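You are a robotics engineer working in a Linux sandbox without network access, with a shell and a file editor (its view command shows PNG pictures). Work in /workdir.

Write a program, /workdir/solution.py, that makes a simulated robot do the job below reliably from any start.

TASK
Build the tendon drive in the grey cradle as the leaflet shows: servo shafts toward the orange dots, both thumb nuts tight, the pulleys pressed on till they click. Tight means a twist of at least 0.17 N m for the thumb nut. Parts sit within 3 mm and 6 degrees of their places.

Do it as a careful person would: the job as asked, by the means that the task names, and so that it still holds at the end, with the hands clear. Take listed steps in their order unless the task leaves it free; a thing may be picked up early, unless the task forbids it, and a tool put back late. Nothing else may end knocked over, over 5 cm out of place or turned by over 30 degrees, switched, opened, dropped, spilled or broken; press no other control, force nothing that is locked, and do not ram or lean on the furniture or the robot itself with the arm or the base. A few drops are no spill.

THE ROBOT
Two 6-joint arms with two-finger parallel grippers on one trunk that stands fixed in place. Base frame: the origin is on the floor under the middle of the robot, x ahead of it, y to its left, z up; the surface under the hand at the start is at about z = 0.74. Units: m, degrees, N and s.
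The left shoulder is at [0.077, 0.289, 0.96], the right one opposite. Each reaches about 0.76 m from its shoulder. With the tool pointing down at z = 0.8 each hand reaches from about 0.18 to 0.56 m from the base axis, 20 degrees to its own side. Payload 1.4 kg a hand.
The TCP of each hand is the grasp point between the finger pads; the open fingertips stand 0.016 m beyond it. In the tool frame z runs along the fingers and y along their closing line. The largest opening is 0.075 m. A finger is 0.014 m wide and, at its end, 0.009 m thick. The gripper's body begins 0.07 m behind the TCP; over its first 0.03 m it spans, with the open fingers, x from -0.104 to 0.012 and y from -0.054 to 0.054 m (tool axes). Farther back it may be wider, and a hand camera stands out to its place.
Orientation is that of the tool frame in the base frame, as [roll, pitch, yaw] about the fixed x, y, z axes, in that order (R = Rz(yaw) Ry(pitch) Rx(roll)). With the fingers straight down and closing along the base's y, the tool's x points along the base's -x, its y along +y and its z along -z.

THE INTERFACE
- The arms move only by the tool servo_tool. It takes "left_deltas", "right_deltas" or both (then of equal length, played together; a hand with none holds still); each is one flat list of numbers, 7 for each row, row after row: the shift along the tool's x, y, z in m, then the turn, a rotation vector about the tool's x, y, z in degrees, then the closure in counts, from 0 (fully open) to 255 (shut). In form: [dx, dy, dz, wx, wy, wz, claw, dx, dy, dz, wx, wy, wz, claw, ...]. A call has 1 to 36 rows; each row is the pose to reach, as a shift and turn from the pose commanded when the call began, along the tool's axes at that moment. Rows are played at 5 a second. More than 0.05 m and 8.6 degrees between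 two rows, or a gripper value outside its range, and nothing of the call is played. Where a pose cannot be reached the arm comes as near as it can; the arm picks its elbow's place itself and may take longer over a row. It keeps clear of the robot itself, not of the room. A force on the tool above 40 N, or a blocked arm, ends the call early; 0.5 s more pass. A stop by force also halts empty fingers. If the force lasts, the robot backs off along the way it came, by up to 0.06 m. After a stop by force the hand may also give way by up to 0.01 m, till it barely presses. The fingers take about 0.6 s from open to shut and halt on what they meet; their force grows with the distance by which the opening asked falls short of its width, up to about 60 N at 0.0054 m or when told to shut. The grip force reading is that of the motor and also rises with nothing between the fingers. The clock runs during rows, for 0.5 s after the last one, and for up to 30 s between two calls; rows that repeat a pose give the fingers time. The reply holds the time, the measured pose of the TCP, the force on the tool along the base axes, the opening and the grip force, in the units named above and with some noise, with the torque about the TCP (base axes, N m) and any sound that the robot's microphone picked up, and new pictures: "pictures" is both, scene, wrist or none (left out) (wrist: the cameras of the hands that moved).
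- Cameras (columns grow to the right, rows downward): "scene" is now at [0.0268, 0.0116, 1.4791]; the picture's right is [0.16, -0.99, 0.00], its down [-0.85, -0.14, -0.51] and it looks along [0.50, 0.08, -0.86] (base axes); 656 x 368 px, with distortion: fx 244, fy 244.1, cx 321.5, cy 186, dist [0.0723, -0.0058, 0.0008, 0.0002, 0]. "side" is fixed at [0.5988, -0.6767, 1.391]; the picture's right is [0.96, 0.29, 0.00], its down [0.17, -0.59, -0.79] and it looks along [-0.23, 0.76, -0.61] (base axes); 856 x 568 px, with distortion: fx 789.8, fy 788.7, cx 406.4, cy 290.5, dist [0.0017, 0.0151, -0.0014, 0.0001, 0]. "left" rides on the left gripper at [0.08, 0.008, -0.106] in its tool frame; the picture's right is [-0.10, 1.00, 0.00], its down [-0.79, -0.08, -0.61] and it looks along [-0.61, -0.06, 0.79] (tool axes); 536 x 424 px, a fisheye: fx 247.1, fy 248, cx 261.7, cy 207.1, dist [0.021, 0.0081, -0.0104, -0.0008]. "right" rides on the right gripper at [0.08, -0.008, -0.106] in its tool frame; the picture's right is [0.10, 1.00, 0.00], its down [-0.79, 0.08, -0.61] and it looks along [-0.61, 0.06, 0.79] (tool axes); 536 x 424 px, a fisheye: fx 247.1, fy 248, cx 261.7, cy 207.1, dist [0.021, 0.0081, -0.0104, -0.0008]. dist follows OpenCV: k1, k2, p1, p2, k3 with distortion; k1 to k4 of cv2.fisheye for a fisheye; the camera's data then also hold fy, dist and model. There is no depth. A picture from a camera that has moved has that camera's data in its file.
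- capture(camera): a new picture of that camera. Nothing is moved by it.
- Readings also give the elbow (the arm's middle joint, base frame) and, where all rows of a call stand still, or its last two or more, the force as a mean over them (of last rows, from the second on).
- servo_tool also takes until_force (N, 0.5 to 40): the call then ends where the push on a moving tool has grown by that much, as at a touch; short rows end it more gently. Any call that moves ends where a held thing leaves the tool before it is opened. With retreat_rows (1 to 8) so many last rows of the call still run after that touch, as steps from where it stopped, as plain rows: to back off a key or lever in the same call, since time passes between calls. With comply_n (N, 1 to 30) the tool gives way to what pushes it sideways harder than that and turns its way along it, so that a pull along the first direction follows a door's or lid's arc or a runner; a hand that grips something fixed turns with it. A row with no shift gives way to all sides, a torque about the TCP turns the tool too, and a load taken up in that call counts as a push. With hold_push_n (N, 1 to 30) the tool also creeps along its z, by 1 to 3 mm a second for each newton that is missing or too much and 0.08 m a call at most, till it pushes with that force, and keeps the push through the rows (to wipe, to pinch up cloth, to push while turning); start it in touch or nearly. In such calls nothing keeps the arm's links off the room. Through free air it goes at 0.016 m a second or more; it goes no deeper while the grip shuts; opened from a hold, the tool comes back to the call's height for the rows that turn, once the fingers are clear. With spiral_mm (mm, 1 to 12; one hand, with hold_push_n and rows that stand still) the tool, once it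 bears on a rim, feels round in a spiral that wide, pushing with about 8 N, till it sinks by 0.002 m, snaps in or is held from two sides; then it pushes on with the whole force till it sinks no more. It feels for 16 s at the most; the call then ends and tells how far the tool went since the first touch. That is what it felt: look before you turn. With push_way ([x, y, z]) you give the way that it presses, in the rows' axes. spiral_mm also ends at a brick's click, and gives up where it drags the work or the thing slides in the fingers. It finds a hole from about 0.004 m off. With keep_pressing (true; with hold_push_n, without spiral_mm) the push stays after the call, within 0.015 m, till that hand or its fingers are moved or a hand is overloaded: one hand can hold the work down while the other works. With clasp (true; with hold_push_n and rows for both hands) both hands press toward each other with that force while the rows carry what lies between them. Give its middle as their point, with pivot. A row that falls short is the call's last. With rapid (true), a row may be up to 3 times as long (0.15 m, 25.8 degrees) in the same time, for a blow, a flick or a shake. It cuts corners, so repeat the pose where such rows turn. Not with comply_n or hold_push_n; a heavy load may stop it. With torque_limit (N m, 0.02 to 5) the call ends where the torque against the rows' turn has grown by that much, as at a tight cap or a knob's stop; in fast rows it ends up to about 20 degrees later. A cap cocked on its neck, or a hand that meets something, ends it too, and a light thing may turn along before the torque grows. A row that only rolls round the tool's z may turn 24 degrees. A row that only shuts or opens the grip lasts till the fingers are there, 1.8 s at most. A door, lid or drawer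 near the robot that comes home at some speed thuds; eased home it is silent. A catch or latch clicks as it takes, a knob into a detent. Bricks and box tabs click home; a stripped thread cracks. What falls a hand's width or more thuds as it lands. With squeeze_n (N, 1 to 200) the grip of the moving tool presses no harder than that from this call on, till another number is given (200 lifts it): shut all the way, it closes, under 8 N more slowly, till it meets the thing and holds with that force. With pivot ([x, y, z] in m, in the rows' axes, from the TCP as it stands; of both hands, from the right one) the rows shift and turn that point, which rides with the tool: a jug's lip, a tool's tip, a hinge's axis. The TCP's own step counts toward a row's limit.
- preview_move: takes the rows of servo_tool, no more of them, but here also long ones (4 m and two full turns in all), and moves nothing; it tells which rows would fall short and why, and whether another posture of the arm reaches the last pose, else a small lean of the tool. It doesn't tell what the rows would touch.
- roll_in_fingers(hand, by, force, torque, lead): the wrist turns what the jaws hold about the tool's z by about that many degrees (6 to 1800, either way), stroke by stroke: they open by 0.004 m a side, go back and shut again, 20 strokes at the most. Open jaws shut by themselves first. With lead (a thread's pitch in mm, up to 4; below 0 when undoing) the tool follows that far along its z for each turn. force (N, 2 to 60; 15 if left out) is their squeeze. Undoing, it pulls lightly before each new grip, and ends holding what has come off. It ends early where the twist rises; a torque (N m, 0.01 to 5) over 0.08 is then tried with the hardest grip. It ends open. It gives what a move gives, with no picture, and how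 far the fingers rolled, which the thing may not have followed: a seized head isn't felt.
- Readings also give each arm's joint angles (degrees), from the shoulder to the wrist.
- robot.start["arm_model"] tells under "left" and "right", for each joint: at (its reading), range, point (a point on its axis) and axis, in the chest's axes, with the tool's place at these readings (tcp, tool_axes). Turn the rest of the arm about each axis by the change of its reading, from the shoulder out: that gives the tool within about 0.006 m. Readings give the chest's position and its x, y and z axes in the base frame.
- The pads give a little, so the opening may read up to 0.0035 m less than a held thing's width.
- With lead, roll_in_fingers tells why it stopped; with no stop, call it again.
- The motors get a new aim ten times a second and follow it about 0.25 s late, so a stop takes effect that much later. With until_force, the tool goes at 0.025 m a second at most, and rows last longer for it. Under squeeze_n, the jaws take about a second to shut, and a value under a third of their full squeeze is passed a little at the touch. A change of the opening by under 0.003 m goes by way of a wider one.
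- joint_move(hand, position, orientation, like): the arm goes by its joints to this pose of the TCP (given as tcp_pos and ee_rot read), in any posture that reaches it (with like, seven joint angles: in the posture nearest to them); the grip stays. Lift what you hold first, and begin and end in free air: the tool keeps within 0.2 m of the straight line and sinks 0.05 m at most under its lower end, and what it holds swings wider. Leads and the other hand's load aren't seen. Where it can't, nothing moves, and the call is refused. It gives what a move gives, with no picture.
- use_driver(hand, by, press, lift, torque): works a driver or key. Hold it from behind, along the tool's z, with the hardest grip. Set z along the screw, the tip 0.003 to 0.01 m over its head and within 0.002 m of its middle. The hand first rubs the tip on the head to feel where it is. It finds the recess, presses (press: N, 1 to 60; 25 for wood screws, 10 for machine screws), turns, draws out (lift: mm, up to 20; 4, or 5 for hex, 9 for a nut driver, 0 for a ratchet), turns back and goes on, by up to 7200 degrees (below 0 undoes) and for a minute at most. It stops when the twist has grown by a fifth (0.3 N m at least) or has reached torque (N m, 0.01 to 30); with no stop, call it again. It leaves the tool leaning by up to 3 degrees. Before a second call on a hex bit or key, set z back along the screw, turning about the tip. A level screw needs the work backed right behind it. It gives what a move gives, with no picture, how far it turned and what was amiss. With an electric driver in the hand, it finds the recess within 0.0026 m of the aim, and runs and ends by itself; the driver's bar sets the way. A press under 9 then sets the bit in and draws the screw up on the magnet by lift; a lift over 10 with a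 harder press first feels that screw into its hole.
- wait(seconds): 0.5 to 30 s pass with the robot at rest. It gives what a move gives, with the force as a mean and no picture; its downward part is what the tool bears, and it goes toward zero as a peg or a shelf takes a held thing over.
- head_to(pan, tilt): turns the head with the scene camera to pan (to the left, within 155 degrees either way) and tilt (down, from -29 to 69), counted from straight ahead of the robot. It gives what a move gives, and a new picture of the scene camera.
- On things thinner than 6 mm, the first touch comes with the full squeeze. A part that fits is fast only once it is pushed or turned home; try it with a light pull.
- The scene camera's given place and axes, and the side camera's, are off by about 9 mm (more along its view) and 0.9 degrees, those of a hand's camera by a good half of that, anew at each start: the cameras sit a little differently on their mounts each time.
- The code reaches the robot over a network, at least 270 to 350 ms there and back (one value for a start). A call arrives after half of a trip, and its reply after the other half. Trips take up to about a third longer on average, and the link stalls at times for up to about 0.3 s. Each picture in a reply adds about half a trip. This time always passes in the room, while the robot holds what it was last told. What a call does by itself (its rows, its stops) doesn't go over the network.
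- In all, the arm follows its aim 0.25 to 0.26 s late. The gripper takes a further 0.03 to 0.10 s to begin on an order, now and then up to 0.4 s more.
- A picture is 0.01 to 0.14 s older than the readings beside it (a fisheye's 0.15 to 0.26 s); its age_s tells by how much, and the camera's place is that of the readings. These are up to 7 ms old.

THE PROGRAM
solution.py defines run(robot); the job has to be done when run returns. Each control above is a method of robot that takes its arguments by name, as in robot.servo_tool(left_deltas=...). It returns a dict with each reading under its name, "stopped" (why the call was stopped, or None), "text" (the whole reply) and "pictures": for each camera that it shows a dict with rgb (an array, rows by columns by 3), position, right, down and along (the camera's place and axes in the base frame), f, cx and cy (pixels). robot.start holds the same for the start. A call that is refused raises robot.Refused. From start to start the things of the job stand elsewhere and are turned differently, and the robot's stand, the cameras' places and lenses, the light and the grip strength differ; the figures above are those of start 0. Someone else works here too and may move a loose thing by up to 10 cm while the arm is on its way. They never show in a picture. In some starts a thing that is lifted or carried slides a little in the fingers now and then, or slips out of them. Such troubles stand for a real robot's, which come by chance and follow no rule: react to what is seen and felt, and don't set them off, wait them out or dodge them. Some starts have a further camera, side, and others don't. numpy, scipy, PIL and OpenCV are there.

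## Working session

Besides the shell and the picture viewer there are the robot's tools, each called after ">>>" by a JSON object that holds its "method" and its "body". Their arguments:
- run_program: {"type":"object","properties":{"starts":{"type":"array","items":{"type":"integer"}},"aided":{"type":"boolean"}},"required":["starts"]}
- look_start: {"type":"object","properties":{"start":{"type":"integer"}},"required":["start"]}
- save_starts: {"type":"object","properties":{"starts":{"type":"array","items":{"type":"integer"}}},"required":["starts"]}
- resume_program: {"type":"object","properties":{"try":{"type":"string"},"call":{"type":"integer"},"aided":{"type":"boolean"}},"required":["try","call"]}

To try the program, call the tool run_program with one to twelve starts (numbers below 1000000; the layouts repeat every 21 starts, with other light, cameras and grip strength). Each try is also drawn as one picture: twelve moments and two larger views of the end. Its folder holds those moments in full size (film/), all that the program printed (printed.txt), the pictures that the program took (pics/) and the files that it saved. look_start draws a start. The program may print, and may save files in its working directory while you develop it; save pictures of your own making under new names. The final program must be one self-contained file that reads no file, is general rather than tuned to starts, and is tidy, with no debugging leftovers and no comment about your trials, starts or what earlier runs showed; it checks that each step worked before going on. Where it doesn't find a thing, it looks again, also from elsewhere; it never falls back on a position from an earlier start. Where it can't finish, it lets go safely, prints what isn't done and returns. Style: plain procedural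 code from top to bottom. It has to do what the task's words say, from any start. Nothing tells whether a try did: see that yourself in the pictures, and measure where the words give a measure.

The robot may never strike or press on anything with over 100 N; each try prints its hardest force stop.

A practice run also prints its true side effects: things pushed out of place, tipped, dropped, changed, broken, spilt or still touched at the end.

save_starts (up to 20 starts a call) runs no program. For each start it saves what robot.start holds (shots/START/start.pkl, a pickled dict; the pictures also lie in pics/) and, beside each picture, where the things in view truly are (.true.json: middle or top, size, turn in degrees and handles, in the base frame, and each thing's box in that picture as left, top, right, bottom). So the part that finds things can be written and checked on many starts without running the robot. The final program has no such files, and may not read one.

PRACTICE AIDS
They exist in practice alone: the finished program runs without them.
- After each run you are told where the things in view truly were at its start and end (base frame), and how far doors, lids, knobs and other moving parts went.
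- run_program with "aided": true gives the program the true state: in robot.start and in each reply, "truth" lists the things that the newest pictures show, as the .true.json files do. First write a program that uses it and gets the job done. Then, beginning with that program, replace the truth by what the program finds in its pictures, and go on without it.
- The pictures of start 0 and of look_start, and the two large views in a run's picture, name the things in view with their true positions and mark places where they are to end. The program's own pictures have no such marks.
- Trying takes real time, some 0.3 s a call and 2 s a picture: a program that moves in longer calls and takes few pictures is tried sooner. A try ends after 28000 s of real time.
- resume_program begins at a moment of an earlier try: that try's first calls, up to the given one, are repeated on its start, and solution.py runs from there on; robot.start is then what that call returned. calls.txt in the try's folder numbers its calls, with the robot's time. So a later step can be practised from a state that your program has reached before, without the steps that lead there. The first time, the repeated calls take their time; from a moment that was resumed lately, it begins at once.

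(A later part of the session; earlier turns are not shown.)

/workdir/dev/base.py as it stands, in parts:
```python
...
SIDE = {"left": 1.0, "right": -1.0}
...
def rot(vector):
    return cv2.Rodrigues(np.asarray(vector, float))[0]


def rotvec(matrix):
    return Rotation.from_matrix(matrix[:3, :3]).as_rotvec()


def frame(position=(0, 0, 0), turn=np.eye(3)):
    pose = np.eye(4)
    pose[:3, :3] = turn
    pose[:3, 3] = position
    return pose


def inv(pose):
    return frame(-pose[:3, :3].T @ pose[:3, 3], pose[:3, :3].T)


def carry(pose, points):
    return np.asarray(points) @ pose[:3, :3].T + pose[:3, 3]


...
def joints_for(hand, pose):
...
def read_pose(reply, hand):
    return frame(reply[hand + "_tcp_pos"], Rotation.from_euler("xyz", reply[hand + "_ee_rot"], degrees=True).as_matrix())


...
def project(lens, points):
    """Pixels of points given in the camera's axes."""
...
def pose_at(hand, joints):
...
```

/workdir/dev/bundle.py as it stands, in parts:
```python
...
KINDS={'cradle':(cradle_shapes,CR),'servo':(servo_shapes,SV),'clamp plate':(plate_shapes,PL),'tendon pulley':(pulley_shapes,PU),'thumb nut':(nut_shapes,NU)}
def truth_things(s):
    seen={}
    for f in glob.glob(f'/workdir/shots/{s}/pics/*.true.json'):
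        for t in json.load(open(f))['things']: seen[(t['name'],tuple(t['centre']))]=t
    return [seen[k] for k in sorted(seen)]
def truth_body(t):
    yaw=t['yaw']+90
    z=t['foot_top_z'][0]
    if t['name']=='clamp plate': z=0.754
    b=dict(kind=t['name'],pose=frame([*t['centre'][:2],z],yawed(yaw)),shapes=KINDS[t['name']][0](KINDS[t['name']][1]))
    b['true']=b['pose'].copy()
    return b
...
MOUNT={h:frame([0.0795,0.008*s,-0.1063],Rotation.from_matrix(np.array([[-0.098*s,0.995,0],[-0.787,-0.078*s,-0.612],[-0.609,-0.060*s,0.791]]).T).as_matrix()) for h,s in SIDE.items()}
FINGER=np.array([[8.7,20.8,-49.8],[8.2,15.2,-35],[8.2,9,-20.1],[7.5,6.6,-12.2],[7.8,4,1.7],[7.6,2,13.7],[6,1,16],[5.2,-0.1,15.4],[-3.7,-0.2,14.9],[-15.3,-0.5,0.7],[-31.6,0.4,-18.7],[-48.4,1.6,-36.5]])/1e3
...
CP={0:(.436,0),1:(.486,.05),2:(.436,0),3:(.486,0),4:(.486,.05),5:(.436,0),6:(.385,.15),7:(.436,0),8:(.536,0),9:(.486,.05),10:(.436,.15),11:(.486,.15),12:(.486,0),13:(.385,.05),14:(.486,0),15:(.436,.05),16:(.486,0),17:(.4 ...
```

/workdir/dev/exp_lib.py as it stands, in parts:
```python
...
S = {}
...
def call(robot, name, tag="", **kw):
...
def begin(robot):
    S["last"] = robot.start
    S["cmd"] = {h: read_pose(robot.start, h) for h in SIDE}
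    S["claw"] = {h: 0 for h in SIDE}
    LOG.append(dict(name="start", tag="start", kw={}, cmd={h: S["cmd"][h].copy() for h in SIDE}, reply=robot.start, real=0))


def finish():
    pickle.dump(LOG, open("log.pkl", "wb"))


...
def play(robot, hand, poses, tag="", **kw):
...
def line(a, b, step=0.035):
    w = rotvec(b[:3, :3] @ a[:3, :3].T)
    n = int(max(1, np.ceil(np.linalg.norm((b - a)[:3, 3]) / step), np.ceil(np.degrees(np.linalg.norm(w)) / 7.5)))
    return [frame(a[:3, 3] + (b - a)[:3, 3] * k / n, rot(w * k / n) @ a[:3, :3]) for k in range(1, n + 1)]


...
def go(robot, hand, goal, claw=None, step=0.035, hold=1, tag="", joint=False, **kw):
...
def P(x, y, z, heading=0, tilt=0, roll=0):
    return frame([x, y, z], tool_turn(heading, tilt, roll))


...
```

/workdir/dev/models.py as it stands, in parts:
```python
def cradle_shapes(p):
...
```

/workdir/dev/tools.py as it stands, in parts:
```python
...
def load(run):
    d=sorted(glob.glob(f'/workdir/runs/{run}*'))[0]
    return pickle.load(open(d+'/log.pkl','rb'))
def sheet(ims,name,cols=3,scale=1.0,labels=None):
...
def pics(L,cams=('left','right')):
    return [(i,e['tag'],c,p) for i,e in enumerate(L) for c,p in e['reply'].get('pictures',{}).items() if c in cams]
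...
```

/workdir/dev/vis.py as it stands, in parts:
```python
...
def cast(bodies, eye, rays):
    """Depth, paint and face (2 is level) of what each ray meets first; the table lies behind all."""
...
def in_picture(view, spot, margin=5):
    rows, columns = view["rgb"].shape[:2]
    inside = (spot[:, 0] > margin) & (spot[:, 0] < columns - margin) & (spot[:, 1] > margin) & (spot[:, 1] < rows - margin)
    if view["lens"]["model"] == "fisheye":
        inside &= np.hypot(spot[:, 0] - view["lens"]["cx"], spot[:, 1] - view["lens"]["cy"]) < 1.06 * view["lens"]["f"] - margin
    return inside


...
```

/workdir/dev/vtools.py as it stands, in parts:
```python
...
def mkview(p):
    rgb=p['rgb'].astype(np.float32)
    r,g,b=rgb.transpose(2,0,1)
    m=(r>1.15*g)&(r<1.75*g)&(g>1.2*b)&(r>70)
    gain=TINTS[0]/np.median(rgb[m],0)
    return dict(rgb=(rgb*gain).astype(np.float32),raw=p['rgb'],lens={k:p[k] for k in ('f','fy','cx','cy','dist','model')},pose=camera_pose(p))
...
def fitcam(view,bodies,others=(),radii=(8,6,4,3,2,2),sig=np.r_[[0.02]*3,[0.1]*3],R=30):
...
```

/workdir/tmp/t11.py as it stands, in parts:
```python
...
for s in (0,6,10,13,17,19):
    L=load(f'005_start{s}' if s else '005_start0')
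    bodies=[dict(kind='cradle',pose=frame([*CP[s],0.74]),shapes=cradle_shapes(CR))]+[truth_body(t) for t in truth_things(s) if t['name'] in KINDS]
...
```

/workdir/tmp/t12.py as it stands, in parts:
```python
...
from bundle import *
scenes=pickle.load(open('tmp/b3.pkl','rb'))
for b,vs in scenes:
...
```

View /workdir/tmp/a.png

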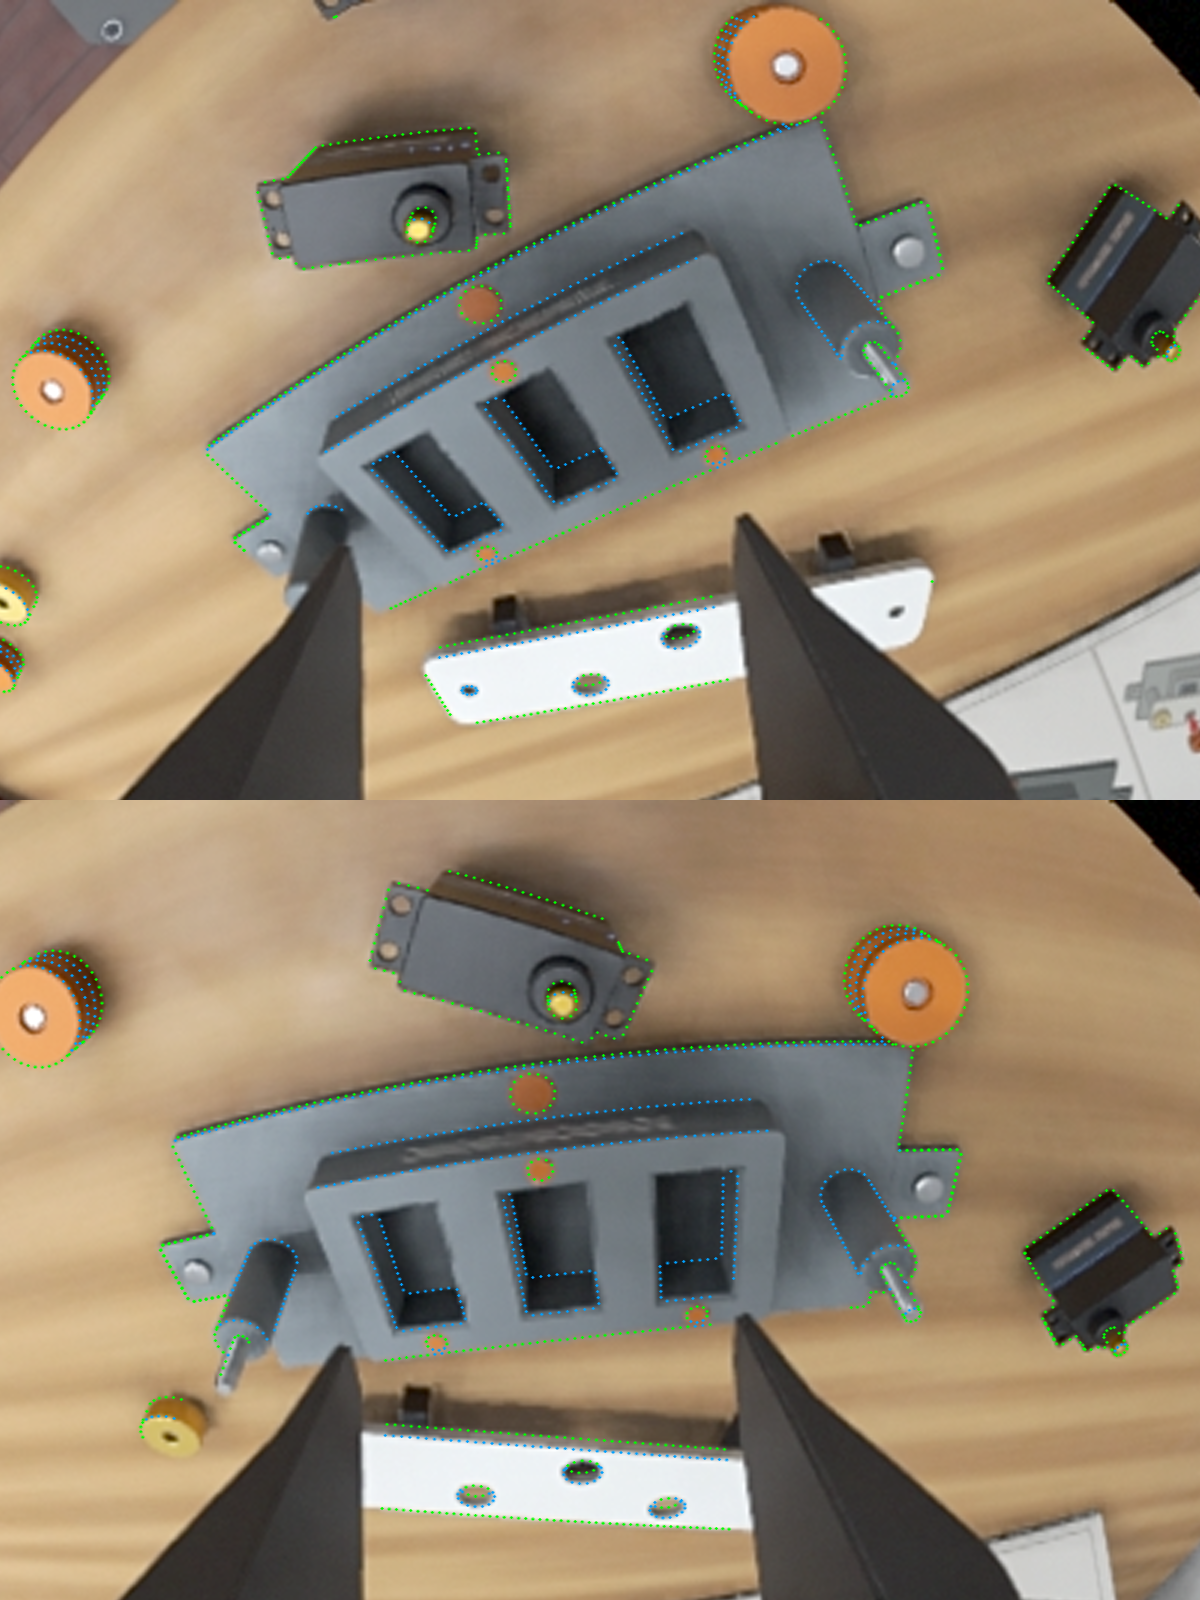

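```bash
cd /workdir; cat > tmp/t13.py <<'EOF'
import sys,time;sys.path.insert(0,'/workdir/dev')
from bundle import *
from scipy.optimize import least_squares
data=pickle.load(open('tmp/poses.pkl','rb'))
def grav(q):
    r=np.radians(q);fore=r[1]+r[2]-np.radians(13.76);lev=r[1]+r[2]+r[3]-np.pi
    t5=np.cos(r[4])*np.cos(lev)
    t4=-np.sin(lev)*(0.074+0.1*np.sin(r[4]))*1.0
    t3=t4+0.252*np.sin(fore)*1.8
    t2=t3+0.264*np.sin(r[1])*3.0
    return np.array([0,t2,t3,t4,t5*0.1,0])
for model in (0,1,2):
  print('model',model)
  for vs in data:
    for h in SIDE:
        V=[v for v in vs if v['hand']==h]
        if len(V)<8: continue
        Q=[joints_for(h,v['read'])[0] for v in V]
        def res(x):
            out=[]
            for v,q in zip(V,Q):
                T=pose_at(h,q+x[:6]+(x[12:18]*grav(q) if model>1 else 0))@frame(x[6:9]/1e3*(model>0),rot(np.radians(x[9:12]*(model>0))))
                E=v['pose']@inv(v['M']);out.append(np.r_[(E-T)[:3,3]*1e3/0.5,np.degrees(rotvec(E@inv(T)))/0.15])
            return np.r_[np.ravel(out),x/np.r_[[5]*6,[1]*3,[0.3]*3,[3]*6]]
        r=least_squares(res,np.zeros(18));e=r.fun[:-18].reshape(-1,6)*np.r_[[0.5]*3,[0.15]*3]
        print(V[0]['start'],h[0],np.round(r.x[:6],1),np.round(r.x[6:12],1) if model else '',np.round(r.x[13:17],1) if model>1 else '','rms',np.round(np.sqrt((e**2).mean(0)),2))
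EOF
python3 tmp/t13.py
```

```text
model 0
0 l [ 0.4 -0.7  1.4 -1.2  0.9  0.5]   rms [0.62 0.44 0.73 0.08 0.12 0.12]
0 r [-1.  -1.1  1.9 -0.8 -1.3  4.8]   rms [0.58 0.59 0.97 0.15 0.09 0.18]
6 l [ 0.1  1.7 -2.1  2.7  1.8  0. ]   rms [1.26 1.2  2.   0.09 0.3  0.12]
10 l [ 0.7 -1.6  2.1 -2.5  0.3 -2. ]   rms [0.56 0.74 1.32 0.16 0.14 0.13]
13 l [-2.  -0.   0.9  1.7 -1.3  7.5]   rms [0.89 0.94 0.63 0.35 0.4  0.33]
13 r [-0.6  1.4 -1.9  3.2  1.6  1.5]   rms [1.08 1.03 1.31 0.19 0.31 0.2 ]
17 l [-0.5  1.  -1.5  2.4  0.5 -1.9]   rms [2.11 1.52 1.2  0.13 0.19 0.15]
19 l [-0.5  0.4 -0.3  0.9 -0.2 -0.1]   rms [0.99 0.89 0.45 0.14 0.21 0.17]
19 r [ 0.2  0.6 -0.6  1.2  1.8 -2.1]   rms [0.88 0.82 0.84 0.34 0.05 0.22]
model 1
0 l [ 0.3 -0.5  1.1 -1.   0.8  0.5] [ 0.3 -0.  -0.5 -0.  -0.2 -0. ]  rms [0.55 0.44 0.71 0.09 0.1  0.12]
0 r [-1.  -0.6  1.5 -0.5 -1.4  4.8] [ 0.2  0.  -1.8  0.  -0.3  0. ]  rms [0.47 0.5  0.87 0.09 0.08 0.17]
6 l [ 0.2  1.7 -2.4  2.9  2.   0.1] [ 0.9  0.3  0.7  0.2  0.1 -0. ]  rms [1.28 1.16 1.92 0.13 0.24 0.12]
10 l [ 0.7 -1.4  2.2 -2.7  0.3 -2. ] [-0.4  0.3 -1.4 -0.1 -0.  -0. ]  rms [0.68 0.65 1.17 0.15 0.16 0.12]
13 l [-1.9  0.2  0.9  1.5 -1.   7.5] [ 0.1 -0.4 -1.4  0.4  0.1 -0. ]  rms [0.7  0.9  0.7  0.3  0.35 0.3 ]
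13 r [-0.6  1.6 -2.1  3.3  1.9  1.6] [ 0.   0.7 -0.9 -0.3 -0.1 -0. ]  rms [1.09 1.03 1.3  0.21 0.2  0.18]
17 l [-0.5  1.4 -1.5  2.   0.5 -2. ] [ 1.1  0.2 -3.  -0.   0.2 -0. ]  rms [1.41 1.46 1.4  0.17 0.14 0.17]
19 l [-0.5  0.5 -0.2  0.6 -0.  -0. ] [ 0.7 -0.  -0.9  0.1  0.3  0. ]  rms [0.74 0.84 0.52 0.08 0.14 0.18]
19 r [ 0.   1.  -1.   1.5  1.4 -2.2] [ 0.4  0.5 -1.4  0.4 -0.4 -0. ]  rms [0.89 0.81 0.67 0.12 0.11 0.21]
model 2
0 l [ 0.3 -1.3  1.2 -1.   0.9  0.5] [ 0.4 -0.1  0.1  0.  -0.2  0. ] [ 0.8 -0.3  1.9  1.3] rms [0.54 0.43 0.4  0.1  0.09 0.12]
0 r [-1.  -1.6  2.1 -0.5 -1.4  4.8] [ 0.3  0.1 -0.9 -0.  -0.4  0. ] [ 0.9 -1.6  4.1  2.3] rms [0.46 0.51 0.53 0.07 0.1  0.17]
6 l [ 0.2  3.1 -3.7  3.2  2.   0.1] [ 0.6  0.5  1.2  0.2 -0.2 -0. ] [-1.8  2.4  1.8 -2.4] rms [0.75 0.92 0.54 0.16 0.18 0.11]
10 l [ 0.7 -2.9  2.5 -2.5  0.3 -2. ] [-0.2  0.2  0.5 -0.1 -0.  -0. ] [ 1.5 -0.9  4.8  4.4] rms [0.49 0.66 0.31 0.17 0.16 0.12]
13 l [-1.9 -0.3 -0.   1.8 -1.   7.5] [ 0.1 -0.4 -0.3  0.5  0.  -0. ] [0.5 1.6 3.1 0.2] rms [0.62 0.86 0.67 0.32 0.33 0.29]
13 r [-0.6  2.9 -3.5  3.5  1.7  1.5] [ 0.2  0.2 -0.7 -0.2 -0.2 -0. ] [-1.1  2.1  3.5 -3.5] rms [0.76 0.75 0.5  0.3  0.12 0.17]
17 l [-0.5  2.3 -3.8  2.3  0.4 -2. ] [ 1.   0.3 -2.3 -0.  -0.  -0. ] [-0.9  4.2  3.1 -5.7] rms [0.87 1.12 0.42 0.24 0.19 0.15]
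19 l [-0.5  0.4 -1.7  0.9 -0.  -0. ] [ 0.6  0.   0.1  0.1  0.2 -0. ] [ 0.   2.6  2.8 -0.9] rms [0.57 0.67 0.35 0.1  0.09 0.17]
19 r [ 0.   1.3 -2.2  1.6  1.3 -2.2] [ 0.6  0.2 -0.8  0.4 -0.5 -0. ] [-0.2  1.8  4.3 -2.5] rms [0.59 0.64 0.48 0.15 0.08 0.2 ]
```

```bash
cd /workdir; cat > tmp/t14.py <<'EOF'
import sys,time;sys.path.insert(0,'/workdir/dev')
from bundle import *
scenes=pickle.load(open('tmp/b3.pkl','rb'))
def rays_of(view):
    L=view['lens'];h,w=view['raw'].shape[:2]
    uv=np.stack(np.meshgrid(np.arange(w),np.arange(h)),-1).reshape(-1,1,2).astype(np.float64)
    K=np.array([[L['f'],0,L['cx']],[0,L['fy'],L['cy']],[0,0,1]])
    if L['model']=='fisheye':
        p=(uv[:,0]-K[:2,2])/[L['f'],L['fy']];r=np.linalg.norm(p,axis=1)+1e-9;a=r.copy();k=L['dist']
        for _ in range(5): b=np.minimum(a*a,1.7);a=r/(1+b*(k[0]+b*(k[1]+b*(k[2]+b*k[3]))))
        d=np.c_[p/r[:,None]*np.sin(a)[:,None],np.cos(a)]
    else:
        p=cv2.undistortPoints(uv,K,np.array(L['dist']))[:,0];d=np.c_[p,np.ones(len(p))];d/=np.linalg.norm(d,axis=1)[:,None]
    return d@view['pose'][:3,:3].T
cols={WOOD:(140,90,40),GREY:(0,0,255),ORANGE:(255,0,0),WHITE:(0,200,200),BLACK:(0,0,0),BRASS:(0,170,0)}
D=[]
for b,vs in scenes:
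    s=vs[0]['start'];L=load(f'005_start{s}' if s else '005_start0')
    v=mkview(pics(L,('scene',))[1][3]);fitcam(v,b,radii=(4,3,2,2),R=10);v['mask']=None
    for k,v in enumerate([v]+[v for v in vs if v['tag'] in('view0','view3','view6','view4')]):
        r=rays_of(v);dep,paint,face=cast(b+([dict(v['mask'],pose=v['pose']@v['mask']['rel'])] if v['mask'] else []),v['pose'][:3,3],r)
        hit=v['pose'][:3,3]+r*((0.74-v['pose'][2,3])/r[:,2])[:,None]
        c=b[0]['pose'][:3,3];okk=(r[:,2]<0)&(hit[:,0]>c[0]-0.13)&(hit[:,0]<c[0]+0.25)&(abs(hit[:,1]-c[1])<0.3)
        h,w=v['raw'].shape[:2];okk&=in_picture(v,np.stack(np.meshgrid(np.arange(w),np.arange(h)),-1).reshape(-1,2))
        lab=(paint*3+(face==2)).reshape(h,w).astype(np.uint8)
        pure=(cv2.erode(lab,np.ones((3,3)))==cv2.dilate(lab,np.ones((3,3)))).ravel()&okk&(paint<6)
        rgb=cv2.GaussianBlur(v['rgb'].astype(np.float32),(0,0),0.7).reshape(-1,3)
        for p in range(6):
            i=np.flatnonzero(pure&(paint==p));i=np.random.permutation(i)[:400]
            D.append(np.c_[rgb[i],np.full(len(i),p),face[i]==2,np.full(len(i),k==0)])
D=np.vstack(D);np.save('tmp/cols.npy',D)
def plot(x,y,sel,xr,yr):
    im=np.full((500,600,3),255,np.uint8)
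    for k in np.random.permutation(np.flatnonzero(sel)):
        u=int((x[k]-xr[0])/(xr[1]-xr[0])*600);w=int(500-(y[k]-yr[0])/(yr[1]-yr[0])*500)
        if 0<=u<600 and 0<=w<500: im[w,u]=cols[int(D[k,3])]
    for t in np.linspace(0,1,11):
        cv2.putText(im,'%.2f'%(xr[0]+t*(xr[1]-xr[0])),(int(t*600),495),0,0.35,(0,0,0));cv2.putText(im,'%.2f'%(yr[0]+t*(yr[1]-yr[0])),(0,int(500-t*500)),0,0.35,(0,0,0))
    return im
R,G,B=D[:,:3].T;S=R+G+B+15
ims=[]
for sel in (D[:,5]==1,(D[:,5]==0)&(D[:,4]==1),(D[:,5]==0)&(D[:,4]==0)):
    ims.append(plot((R-B)/S,(R+B-2*G)/S,sel,(-0.1,0.9),(-0.25,0.45)))
for sel in (D[:,5]==1,(D[:,5]==0)&(D[:,4]==1),(D[:,5]==0)&(D[:,4]==0)):
    ims.append(plot((R-B)/S,S/3,sel,(-0.1,0.9),(0,300)))
sheet(ims,'a',3)
EOF
python3 tmp/t14.py
```

```text
(no output)
```

View /workdir/tmp/a.png

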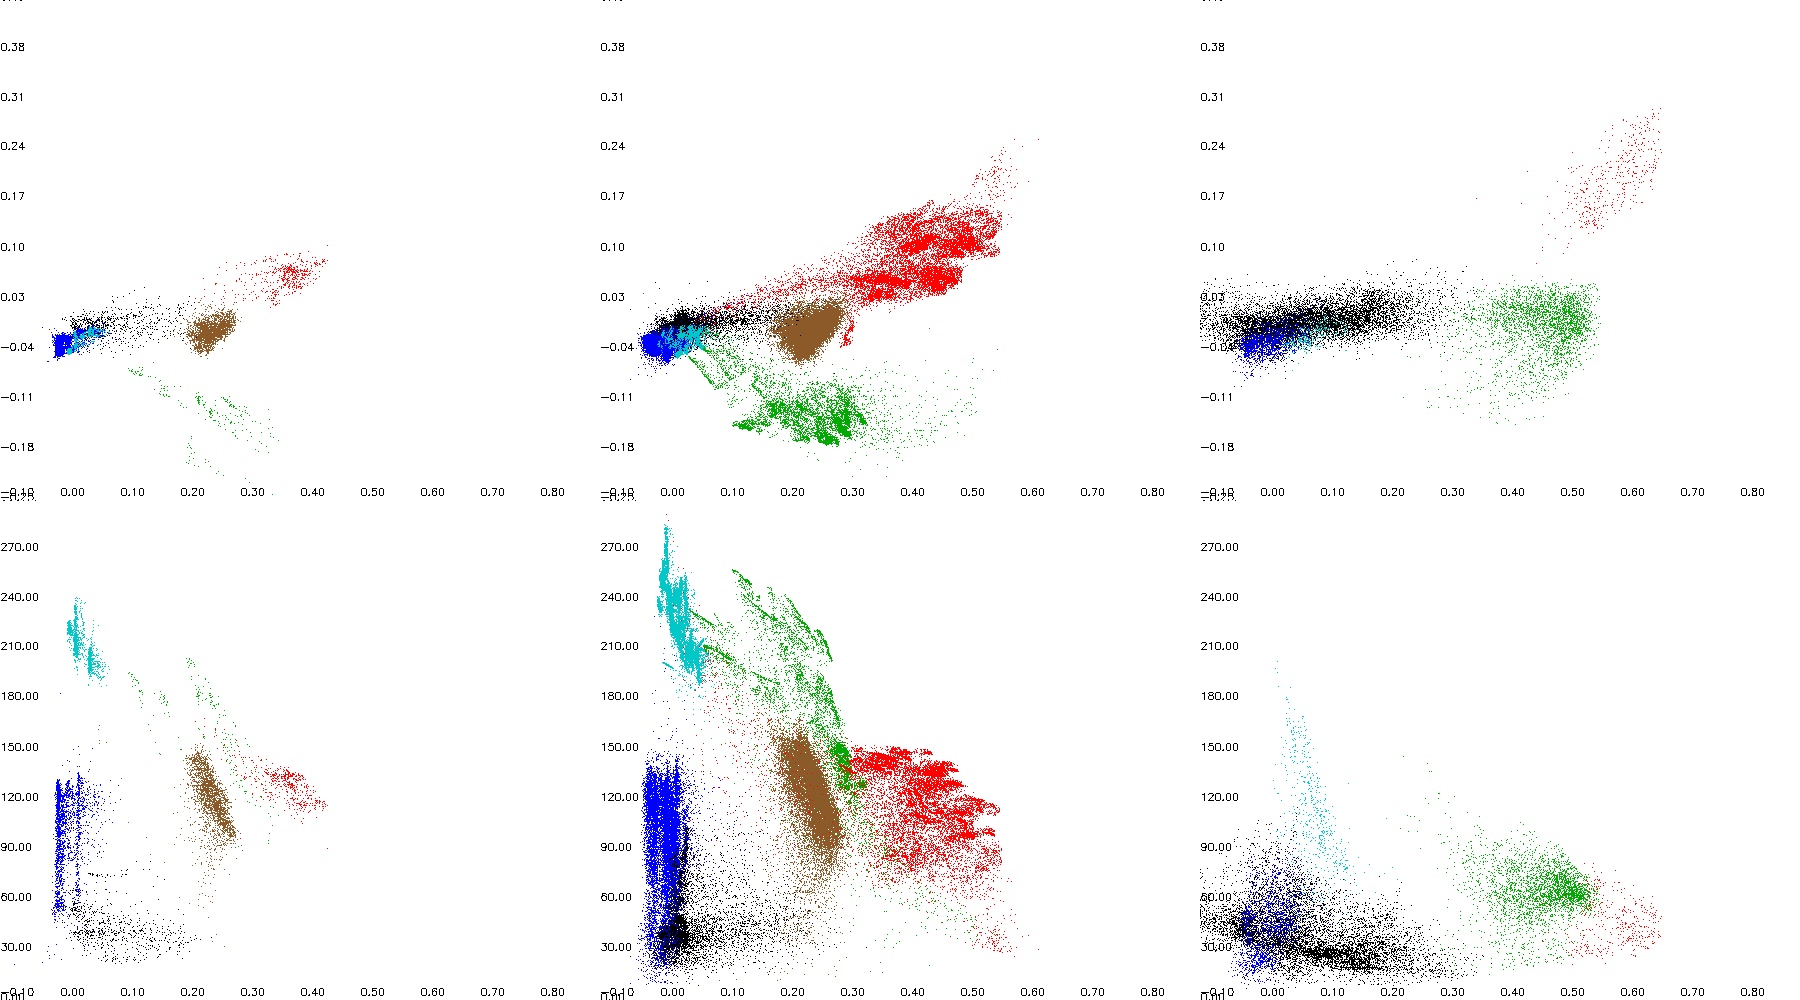

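```bash
cd /workdir; cat > dev/e3.py <<'EOF'

def run(robot):
    begin(robot)
    try:
        go(robot, "left", P(0.24, 0.30, 1.06, 0, 25), tag="park", joint=True)
        for i, T in enumerate([P(0.56, -0.25, 0.86, 17, 50), P(0.56, -0.27, 0.80, 17, 50), P(0.52, -0.27, 0.84, 17, 0), P(0.50, -0.25, 0.86, -73, 20)]):
            if go(robot, "right", T, tag="pose%d" % i, joint=True, pictures="wrist"):
                call(robot, "capture", "side", camera="side")
        go(robot, "right", P(0.436, -0.056, 0.84, 0, 10), claw=255, tag="over", joint=True, hold=3)
        T = P(0.436, -0.056, 0.795, 0, 10)
        go(robot, "right", T, tag="near", hold=3)
        r = go(robot, "right", P(0.436, -0.056, 0.765, 0, 10), step=0.003, tag="touch", hold=0, until_force=3)
        print(r["text"])
        r = call(robot, "wait", "wait", seconds=1)
        print(r["right_tcp_pos"], r["right_wrist_force"])
        S["cmd"]["right"] = read_pose(r, "right")
        A = read_pose(r, "right")
        play(robot, "right", [A, A, A], "still")
        for d in (5, 10, 15, 20, 25, 30, 20, 10, 0, -10, -20):
            play(robot, "right", [frame([0, 0, -d / 1000]) @ A] * 3, "press%d" % d, pictures="wrist" if d in (5, 30, -20) else "none")
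        play(robot, "right", [frame([0, 0, -0.015]) @ A] * 3, "press")
        for d in ((5, 0), (10, 0), (15, 0), (0, 0), (-10, 0), (-15, 0), (0, 0), (0, 5), (0, 10), (0, 15), (0, 0), (0, -10), (0, 0)):
            play(robot, "right", [frame([d[0] / 1000, d[1] / 1000, -0.015]) @ A] * 3, "slide%d_%d" % d)
        play(robot, "right", [frame([0, 0, 0.006]) @ A] * 3, "up")
        r = play(robot, "right", [frame([0, 0, 0.006]) @ A] * 30, "hold", hold_push_n=12)
        print(r["text"])
        r = call(robot, "wait", "wait", seconds=1)
        print(r["right_tcp_pos"], r["right_wrist_force"])
        S["cmd"]["right"] = read_pose(r, "right")
        go(robot, "right", frame([0, 0, 0.03]) @ S["cmd"]["right"], tag="up", hold=3)
    finally:
        finish()
EOF
cat dev/base.py dev/exp_lib.py dev/e3.py > solution.py
```

```text
(no output)
```

>>> {"method": "run_program", "body": {"starts": [0]}}

```text
start 0: the program ran to its end; ended at 73 s after 43 calls; force stops 0; side effects: none; picture: runs/006_start0/film.png
truly, at the start (base frame, m): servo middle [0.375, 0.268, 0.765], turned 27.0 degrees; servo middle [0.517, -0.002, 0.765], turned -150.0 degrees; servo middle [0.344, -0.042, 0.765], turned -167.0 degrees; clamp plate middle [0.61, 0.054, 0.756], turned -95.0 degrees; thumb nut middle [0.417, -0.233, 0.746], turned -107.0 degrees; thumb nut middle [0.383, -0.167, 0.746], turned -78.0 degrees; tendon pulley middle [0.487, -0.118, 0.747], turned 179.0 degrees; tendon pulley middle [0.591, -0.109, 0.747], turned -72.0 degrees; tendon pulley middle [0.664, -0.085, 0.747], turned -58.0 degrees; plate rest middle [0.61, 0.054, 0.747], turned -95.0 degrees
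truly, at the end (base frame, m): servo middle [0.375, 0.268, 0.765], turned 27.0 degrees; servo middle [0.517, -0.002, 0.765], turned -150.0 degrees; servo middle [0.344, -0.042, 0.765], turned -167.0 degrees; clamp plate middle [0.61, 0.054, 0.756], turned -95.0 degrees; thumb nut middle [0.417, -0.233, 0.746], turned -107.0 degrees; thumb nut middle [0.383, -0.167, 0.746], turned -78.0 degrees; tendon pulley middle [0.487, -0.118, 0.747], turned 179.0 degrees; tendon pulley middle [0.591, -0.109, 0.747], turned -72.0 degrees; tendon pulley middle [0.664, -0.085, 0.747], turned -58.0 degrees; plate rest middle [0.61, 0.054, 0.747], turned -95.0 degrees; leaflet middle [0.818, 0.103, 0.873], turned -93.0 degrees
9  0.31 -0.6  -0.31  0.18 -0.45] F [2.5, 0.6, 0.6] T [0.03, -0.05, 0.02] gap 0.0 42.7 None 
slide0_0 right t 52.9 real 1.1 err [1.1 1.  2.5] [ 0.14 -0.32 -0.03 -0.08  0.25 -0.1 ] F [-2.7, -1.4, 0.3] T [-0.01, -0.03, -0.02] gap 0.0 42.7 None 
slide0_5 right t 54.4 real 1.2 err [ 1.6 -1.   2. ] [-0.12 -0.21 -0.11  0.09  0.2  -0.33] F [-2.4, -1.4, 0.2] T [-0.01, -0.02, 0.0] gap 0.0 41.9 None 
slide0_10 right t 55.8 real 1.6 err [ 1.2 -1.1  2.3] [-0.13 -0.38  0.13 -0.04  0.11 -0.35] F [-2.0, -1.6, 0.0] T [-0.01, -0.03, 0.03] gap 0.0 42.1 None 
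slide0_15 right t 57.2 real 1.0 err [ 1.9 -0.8  2.4] [-0.16 -0.14 -0.33  0.26  0.04 -0.48] F [-2.9, -2.1, 0.1] T [0.04, -0.02, 0.03] gap 0.0 42.6 None 
slide0_0 right t 58.6 real 1.2 err [0.6 3.9 0.2] [ 0.25  0.36 -0.71  0.15 -0.32  0.13] F [1.4, 2.4, -1.2] T [-0.06, 0.02, 0.0] gap 0.0 42.5 None 
slide0_-10 right t 60.0 real 1.2 err [0.3 4.7 0. ] [ 0.28  0.39 -0.7   0.12 -0.52  0.26] F [2.4, 1.7, -0.9] T [0.01, 0.02, -0.02] gap 0.0 41.9 None 
slide0_0 right t 61.5 real 1.5 err [ 1.6 -0.6  3.2] [-0.3  -0.41 -0.02  0.04 -0.43 -0.43] F [-2.4, -2.4, 0.4] T [0.01, -0.01, 0.01] gap 0.0 42.5 None 
up right t 63.0 real 1.2 err [-1.3 -2.7 -5.6] [-0.36  0.8  -0.06  0.12 -0.52 -0.48] F [0.5, -1.0, -0.7] T [0.05, -0.01, 0.01] gap 0.0 42.5 None 
hold right t 69.8 real 6.0 err [  5.2  -1.  -22.8] [-0.69  3.93 -1.64 -1.42 -0.89 -1.2 ] F [-5.1, -3.0, 14.5] T [-0.03, 0.03, -0.02] gap 0.0 42.6 None 
time_s: 69.8
left_tcp_pos: [0.2388, 0.2998, 1.0605]
left_ee_rot: [180.0, 24.9, 179.9]
left_wrist_force: [0.6, 0.0, 0.0]
left_mean force: [0.09, -0.17, 0.01]
left_torque: [0.01, 0.01, 0.02]
left_finger_gap: 0.075
left_grip_force: 0.0
left_joint angles: [0.1, -29.6, 0.0, 108.2, 76.6, 90.0, 0.0]
left_elbow: [-0.0516, 0.3006, 1.1895]
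right_tcp_pos: [0.4404, -0.0566, 0.7802]
right_ee_rot: [179.9, 9.0, -179.6]
right_wrist_force: [-5.1, -3.0, 14.5]
right_mean force: [-6.12, -3.65, 10.58]
right_torque: [-0.03, 0.03, -0.02]
right_finger_gap: 0.0
right_grip_force: 42.6
right_joint angles: [31.4, 51.1, 0.0, 76.3, 44.8, 94.5, 30.7]
right_elbow: [0.252, -0.1817, 1.1261]
right joints allow a turn about the tool's z of: [80.0, -150.0]
chest position: [-0.0001, -0.0, 0.96]
chest axes: [[1.0, 0.0, 0.0003], [0.0, 1.0, 0.0], [-0.0003, 0.0, 1.0]]
head pan, tilt: [9.1, 59.5]
[0.4404, -0.0566, 0.7802] [-5.4, -2.7, 13.2]
up right t 73.2 real 1.4 err [  0.1  -0.1 -28.6] [-0.02  2.55  2.24 -4.79 -0.   -0.02] F [-2.9, -1.8, 2.0] T [0.01, 0.04, 0.01] gap 0.0 42.4 None
```

```bash
cd /workdir; cut -c1-170 runs/006*/printed.txt | grep -v "^left_\|^chest\|elbow"
```

```text
park left t 2.7 real 1.9 err [-1.3 -0.4  0.7] [ 0.23 -0.1  -0.16  0.36  0.11  0.02] F [-1.8, 0.4, -2.5] T [-0.01, -0.1, -0.04] gap 0.075 0.1 None 
pose0 right t 5.5 real 3.1 err [-0.3  0.3  2.3] [ 0.16 -0.37 -0.02  0.32  0.44  0.31] F [2.9, 0.9, 1.6] T [0.03, 0.11, -0.01] gap 0.0747 0.0 None 
pose1 right t 7.6 real 2.3 err [1.1 0.6 2.1] [ 0.19 -0.2  -0.28  0.39  0.47  0.34] F [0.6, 0.0, 0.5] T [0.01, 0.01, -0.08] gap 0.0747 0.0 None 
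pose2 right t 10.7 real 3.0 err [0.4 0.2 1.1] [-0.11 -0.98  1.5  -1.17 -0.34  0.09] F [-3.8, -0.7, -0.1] T [0.01, -0.02, 0.02] gap 0.0747 0.1 None 
pose3 right t 14.8 real 3.3 err [-0.6  0.1 -2.6] [-0.14  0.51 -0.3   0.24 -0.44 -0.27] F [11.1, 2.0, 1.1] T [-0.03, 0.16, 0.08] gap 0.0747 0.1 None 
over right t 18.9 real 2.3 err [-0.6 -0.6  1.8] [ 0.01 -0.49  0.43 -0.09  0.14  0.19] F [0.0, 0.2, -0.8] T [-0.04, -0.03, 0.0] gap 0.0 42.2 None 
near right t 20.8 real 1.6 err [-0.5  0.2  3.4] [ 0.08 -0.67  0.4  -0.01  0.11  0.25] F [0.3, -0.3, 0.8] T [-0.04, 0.01, -0.02] gap 0.0 42.2 None 
touch right t 21.9 real 0.6 err [-0.3  0.1 32.2] [ 0.06 -3.43 -1.63  4.92  0.14  0.25] F [4.3, 2.4, -0.9] T [-0.01, 0.05, 0.03] gap 0.0 42.6 stopped in row 2 (right hand)
time_s: 21.9
right_tcp_pos: [0.4357, -0.0559, 0.7972]
right_ee_rot: [-180.0, 10.2, 179.8]
right_wrist_force: [4.3, 2.4, -0.9]
right_torque: [-0.01, 0.05, 0.03]
right_finger_gap: 0.0
right_grip_force: 42.6
right_joint angles: [32.1, 47.7, 0.0, 78.4, 45.3, 95.4, 31.9]
right joints allow a turn about the tool's z of: [80.0, -150.0]
head pan, tilt: [9.1, 59.5]
stopped in row 2 (right hand): the force on the tool changed by as much as was asked; the commanded pose now lies on the row's line, as far along as the tool got
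[0.4352, -0.0556, 0.797] [-0.9, -1.0, -0.2]
still right t 25.2 real 1.1 err [0.1 0.1 0. ] [ 0.    0.03 -0.06  0.03  0.    0.  ] F [-0.8, -0.4, -0.7] T [0.0, -0.04, -0.01] gap 0.0 42.1 None 
press5 right t 26.7 real 2.2 err [0.9 0.4 4.6] [-0.03 -0.34 -0.5   0.7  -0.04 -0.04] F [0.2, -0.6, 1.2] T [0.01, 0.05, -0.01] gap 0.0 41.8 None 
press10 right t 28.3 real 1.0 err [0.8 0.7 5.5] [ 0.03 -0.5  -0.43  0.71  0.03  0.01] F [1.1, -0.1, 0.5] T [-0.04, 0.02, 0.01] gap 0.0 42.2 None 
press15 right t 29.7 real 1.0 err [0.9 0.4 5. ] [-0.01 -0.49 -0.34  0.6   0.02 -0.03] F [-0.3, 0.0, 1.0] T [0.01, 0.02, -0.01] gap 0.0 42.1 None 
press20 right t 31.2 real 1.1 err [1.2 0.  4.9] [-0.07 -0.48 -0.32  0.58  0.01 -0.09] F [0.9, 1.1, 0.7] T [-0.05, 0.01, -0.04] gap 0.0 42.3 None 
press25 right t 32.6 real 1.3 err [1.2 0.1 9.7] [-0.06 -0.98 -0.61  1.35  0.01 -0.08] F [-1.1, -1.2, 3.5] T [-0.01, 0.01, 0.0] gap 0.0 42.5 None 
press30 right t 34.1 real 2.1 err [ 1.2  0.1 14.4] [-0.06 -1.48 -0.84  2.1   0.03  0.02] F [-1.1, 0.0, 5.5] T [0.03, -0.01, -0.01] gap 0.0 42.7 None 
press20 right t 35.6 real 1.3 err [1.3 0.  5. ] [-0.08 -0.48 -0.36  0.61  0.01 -0.1 ] F [2.0, 0.8, 1.0] T [0.0, 0.08, -0.02] gap 0.0 42.5 None 
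press10 right t 37.0 real 1.2 err [-1.9 -1.7 -3.9] [-0.05  0.5   0.04  0.18  0.01  0.02] F [0.7, -1.5, -1.1] T [0.02, -0.02, 0.0] gap 0.0 42.0 None 
press0 right t 38.5 real 1.2 err [-1.3 -1.5 -3.8] [-0.08  0.48  0.06  0.04 -0.02 -0.03] F [0.3, 0.5, -1.0] T [0.03, -0.06, 0.01] gap 0.0 42.4 None 
press-10 right t 39.9 real 1.0 err [-1.  -1.4 -4.1] [-0.09  0.55 -0.01  0.02 -0.04 -0.13] F [1.0, -0.3, -0.7] T [0.01, -0.03, -0.01] gap 0.0 42.5 None 
press-20 right t 41.3 real 2.2 err [-0.9 -1.  -4.7] [-0.05  0.65 -0.04 -0.04 -0.03 -0.1 ] F [-0.1, 0.2, -0.5] T [-0.01, 0.02, 0.02] gap 0.0 42.4 None 
press right t 42.9 real 1.1 err [2.2 0.8 5.1] [-0.04 -0.42 -0.49  0.46  0.03 -0.09] F [-0.6, 0.4, 0.9] T [-0.02, -0.03, -0.01] gap 0.0 42.6 None 
slide5_0 right t 44.3 real 1.4 err [0.2 0.8 1.3] [ 0.09 -0.08 -0.18  0.18  0.07  0.08] F [-2.9, -1.6, -0.6] T [0.02, -0.02, -0.02] gap 0.0 42.7 None 
slide10_0 right t 45.8 real 1.0 err [1.2 0.9 2.5] [ 0.03 -0.33  0.   -0.11  0.06  0.09] F [-1.4, -0.5, 0.3] T [0.03, -0.05, -0.01] gap 0.0 41.8 None 
slide15_0 right t 47.2 real 1.1 err [-0.1  0.2  2.5] [ 0.05 -0.53  0.39 -0.16  0.08  0.02] F [-3.6, -1.1, 0.3] T [0.04, -0.06, -0.03] gap 0.0 42.3 None 
slide0_0 right t 48.6 real 1.3 err [ 4.2 -0.5  0.2] [-0.3   0.4  -0.81  0.07  0.03 -0.33] F [3.9, 2.0, -0.4] T [-0.01, 0.03, 0.01] gap 0.0 42.0 None 
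slide-10_0 right t 50.0 real 1.6 err [4.4 0.1 0.2] [-0.22  0.33 -0.68 -0.17  0.14 -0.36] F [2.6, 2.5, 0.1] T [-0.01, 0.01, 0.05] gap 0.0 42.2 None 
slide-15_0 right t 51.5 real 1.3 err [ 5.  -0.4  0.1] [-0.29  0.31 -0.6  -0.31  0.18 -0.45] F [2.5, 0.6, 0.6] T [0.03, -0.05, 0.02] gap 0.0 42.7 None 
slide0_0 right t 52.9 real 1.1 err [1.1 1.  2.5] [ 0.14 -0.32 -0.03 -0.08  0.25 -0.1 ] F [-2.7, -1.4, 0.3] T [-0.01, -0.03, -0.02] gap 0.0 42.7 None 
slide0_5 right t 54.4 real 1.2 err [ 1.6 -1.   2. ] [-0.12 -0.21 -0.11  0.09  0.2  -0.33] F [-2.4, -1.4, 0.2] T [-0.01, -0.02, 0.0] gap 0.0 41.9 None 
slide0_10 right t 55.8 real 1.6 err [ 1.2 -1.1  2.3] [-0.13 -0.38  0.13 -0.04  0.11 -0.35] F [-2.0, -1.6, 0.0] T [-0.01, -0.03, 0.03] gap 0.0 42.1 None 
slide0_15 right t 57.2 real 1.0 err [ 1.9 -0.8  2.4] [-0.16 -0.14 -0.33  0.26  0.04 -0.48] F [-2.9, -2.1, 0.1] T [0.04, -0.02, 0.03] gap 0.0 42.6 None 
slide0_0 right t 58.6 real 1.2 err [0.6 3.9 0.2] [ 0.25  0.36 -0.71  0.15 -0.32  0.13] F [1.4, 2.4, -1.2] T [-0.06, 0.02, 0.0] gap 0.0 42.5 None 
slide0_-10 right t 60.0 real 1.2 err [0.3 4.7 0. ] [ 0.28  0.39 -0.7   0.12 -0.52  0.26] F [2.4, 1.7, -0.9] T [0.01, 0.02, -0.02] gap 0.0 41.9 None 
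slide0_0 right t 61.5 real 1.5 err [ 1.6 -0.6  3.2] [-0.3  -0.41 -0.02  0.04 -0.43 -0.43] F [-2.4, -2.4, 0.4] T [0.01, -0.01, 0.01] gap 0.0 42.5 None 
up right t 63.0 real 1.2 err [-1.3 -2.7 -5.6] [-0.36  0.8  -0.06  0.12 -0.52 -0.48] F [0.5, -1.0, -0.7] T [0.05, -0.01, 0.01] gap 0.0 42.5 None 
hold right t 69.8 real 6.0 err [  5.2  -1.  -22.8] [-0.69  3.93 -1.64 -1.42 -0.89 -1.2 ] F [-5.1, -3.0, 14.5] T [-0.03, 0.03, -0.02] gap 0.0 42.6 None 
time_s: 69.8
right_tcp_pos: [0.4404, -0.0566, 0.7802]
right_ee_rot: [179.9, 9.0, -179.6]
right_wrist_force: [-5.1, -3.0, 14.5]
right_mean force: [-6.12, -3.65, 10.58]
right_torque: [-0.03, 0.03, -0.02]
right_finger_gap: 0.0
right_grip_force: 42.6
right_joint angles: [31.4, 51.1, 0.0, 76.3, 44.8, 94.5, 30.7]
right joints allow a turn about the tool's z of: [80.0, -150.0]
head pan, tilt: [9.1, 59.5]
[0.4404, -0.0566, 0.7802] [-5.4, -2.7, 13.2]
up right t 73.2 real 1.4 err [  0.1  -0.1 -28.6] [-0.02  2.55  2.24 -4.79 -0.   -0.02] F [-2.9, -1.8, 2.0] T [0.01, 0.04, 0.01] gap 0.0 42.4 None 
```

```bash
cd /workdir; cat > tmp/t15.py <<'EOF'
import sys,time;sys.path.insert(0,'/workdir/dev')
from bundle import *
L=load('006')
bodies=[dict(kind='cradle',pose=frame([*CP[0],0.74]),shapes=cradle_shapes(CR))]+[truth_body(t) for t in truth_things(0) if t['name'] in KINDS]
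sv=mkview(L[0]['reply']['pictures']['side']);print(fitcam(sv,bodies,R=30))
ims=[]
for i,tag,c,p in pics(L,('side',)):
    T=read_pose(L[i-1]['reply'],'right');q=joints_for('right',T)[0];T=pose_at('right',q+[-1,-1.1,1.9,-.8,-1.3,4.8])
    k=2;im=cv2.resize(gam(p['rgb'],0.45),None,fx=k,fy=k,interpolation=cv2.INTER_CUBIC)
    def seg(a,b,col):
        uv=project(sv['lens'],carry(inv(sv['pose'])@T,np.array([a,b])/1e3))*k
        cv2.line(im,tuple(uv[0].astype(int)),tuple(uv[1].astype(int)),col,1,cv2.LINE_AA)
    import itertools
    def bx(x,y,z,col,M=np.eye(4)):
        C=list(itertools.product(x,y,z))
        for a,b in itertools.combinations(C,2):
            if sum(u!=v for u,v in zip(a,b))==1: seg(carry(M,np.array(a)/1e3)*1e3,carry(M,np.array(b)/1e3)*1e3,col)
    bx((-104,12),(-54,54),(-100,-70),(0,255,0));bx((-12.5,12.5),(-12.5,12.5),(-25,0),(255,0,0),MOUNT['right'])
    for s in (-1,1):
        P=(FINGER*1e3+[0,37.5,0])*[1,s,1]
        for a,b in zip(P,P[1:]): seg(a,b,(255,255,0))
    c=(project(sv['lens'],carry(inv(sv['pose'])@T,np.array([0,0,-0.09])))*k).astype(int)
    im=np.pad(im,((400,400),(400,400),(0,0)));ims.append(im[c[1]+50:c[1]+750,c[0]+0:c[0]+800])
sheet(ims,'a',2)
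EOF
python3 tmp/t15.py
```

```text
(np.float64(0.351807396606701), np.float64(0.6338140775514911))
```

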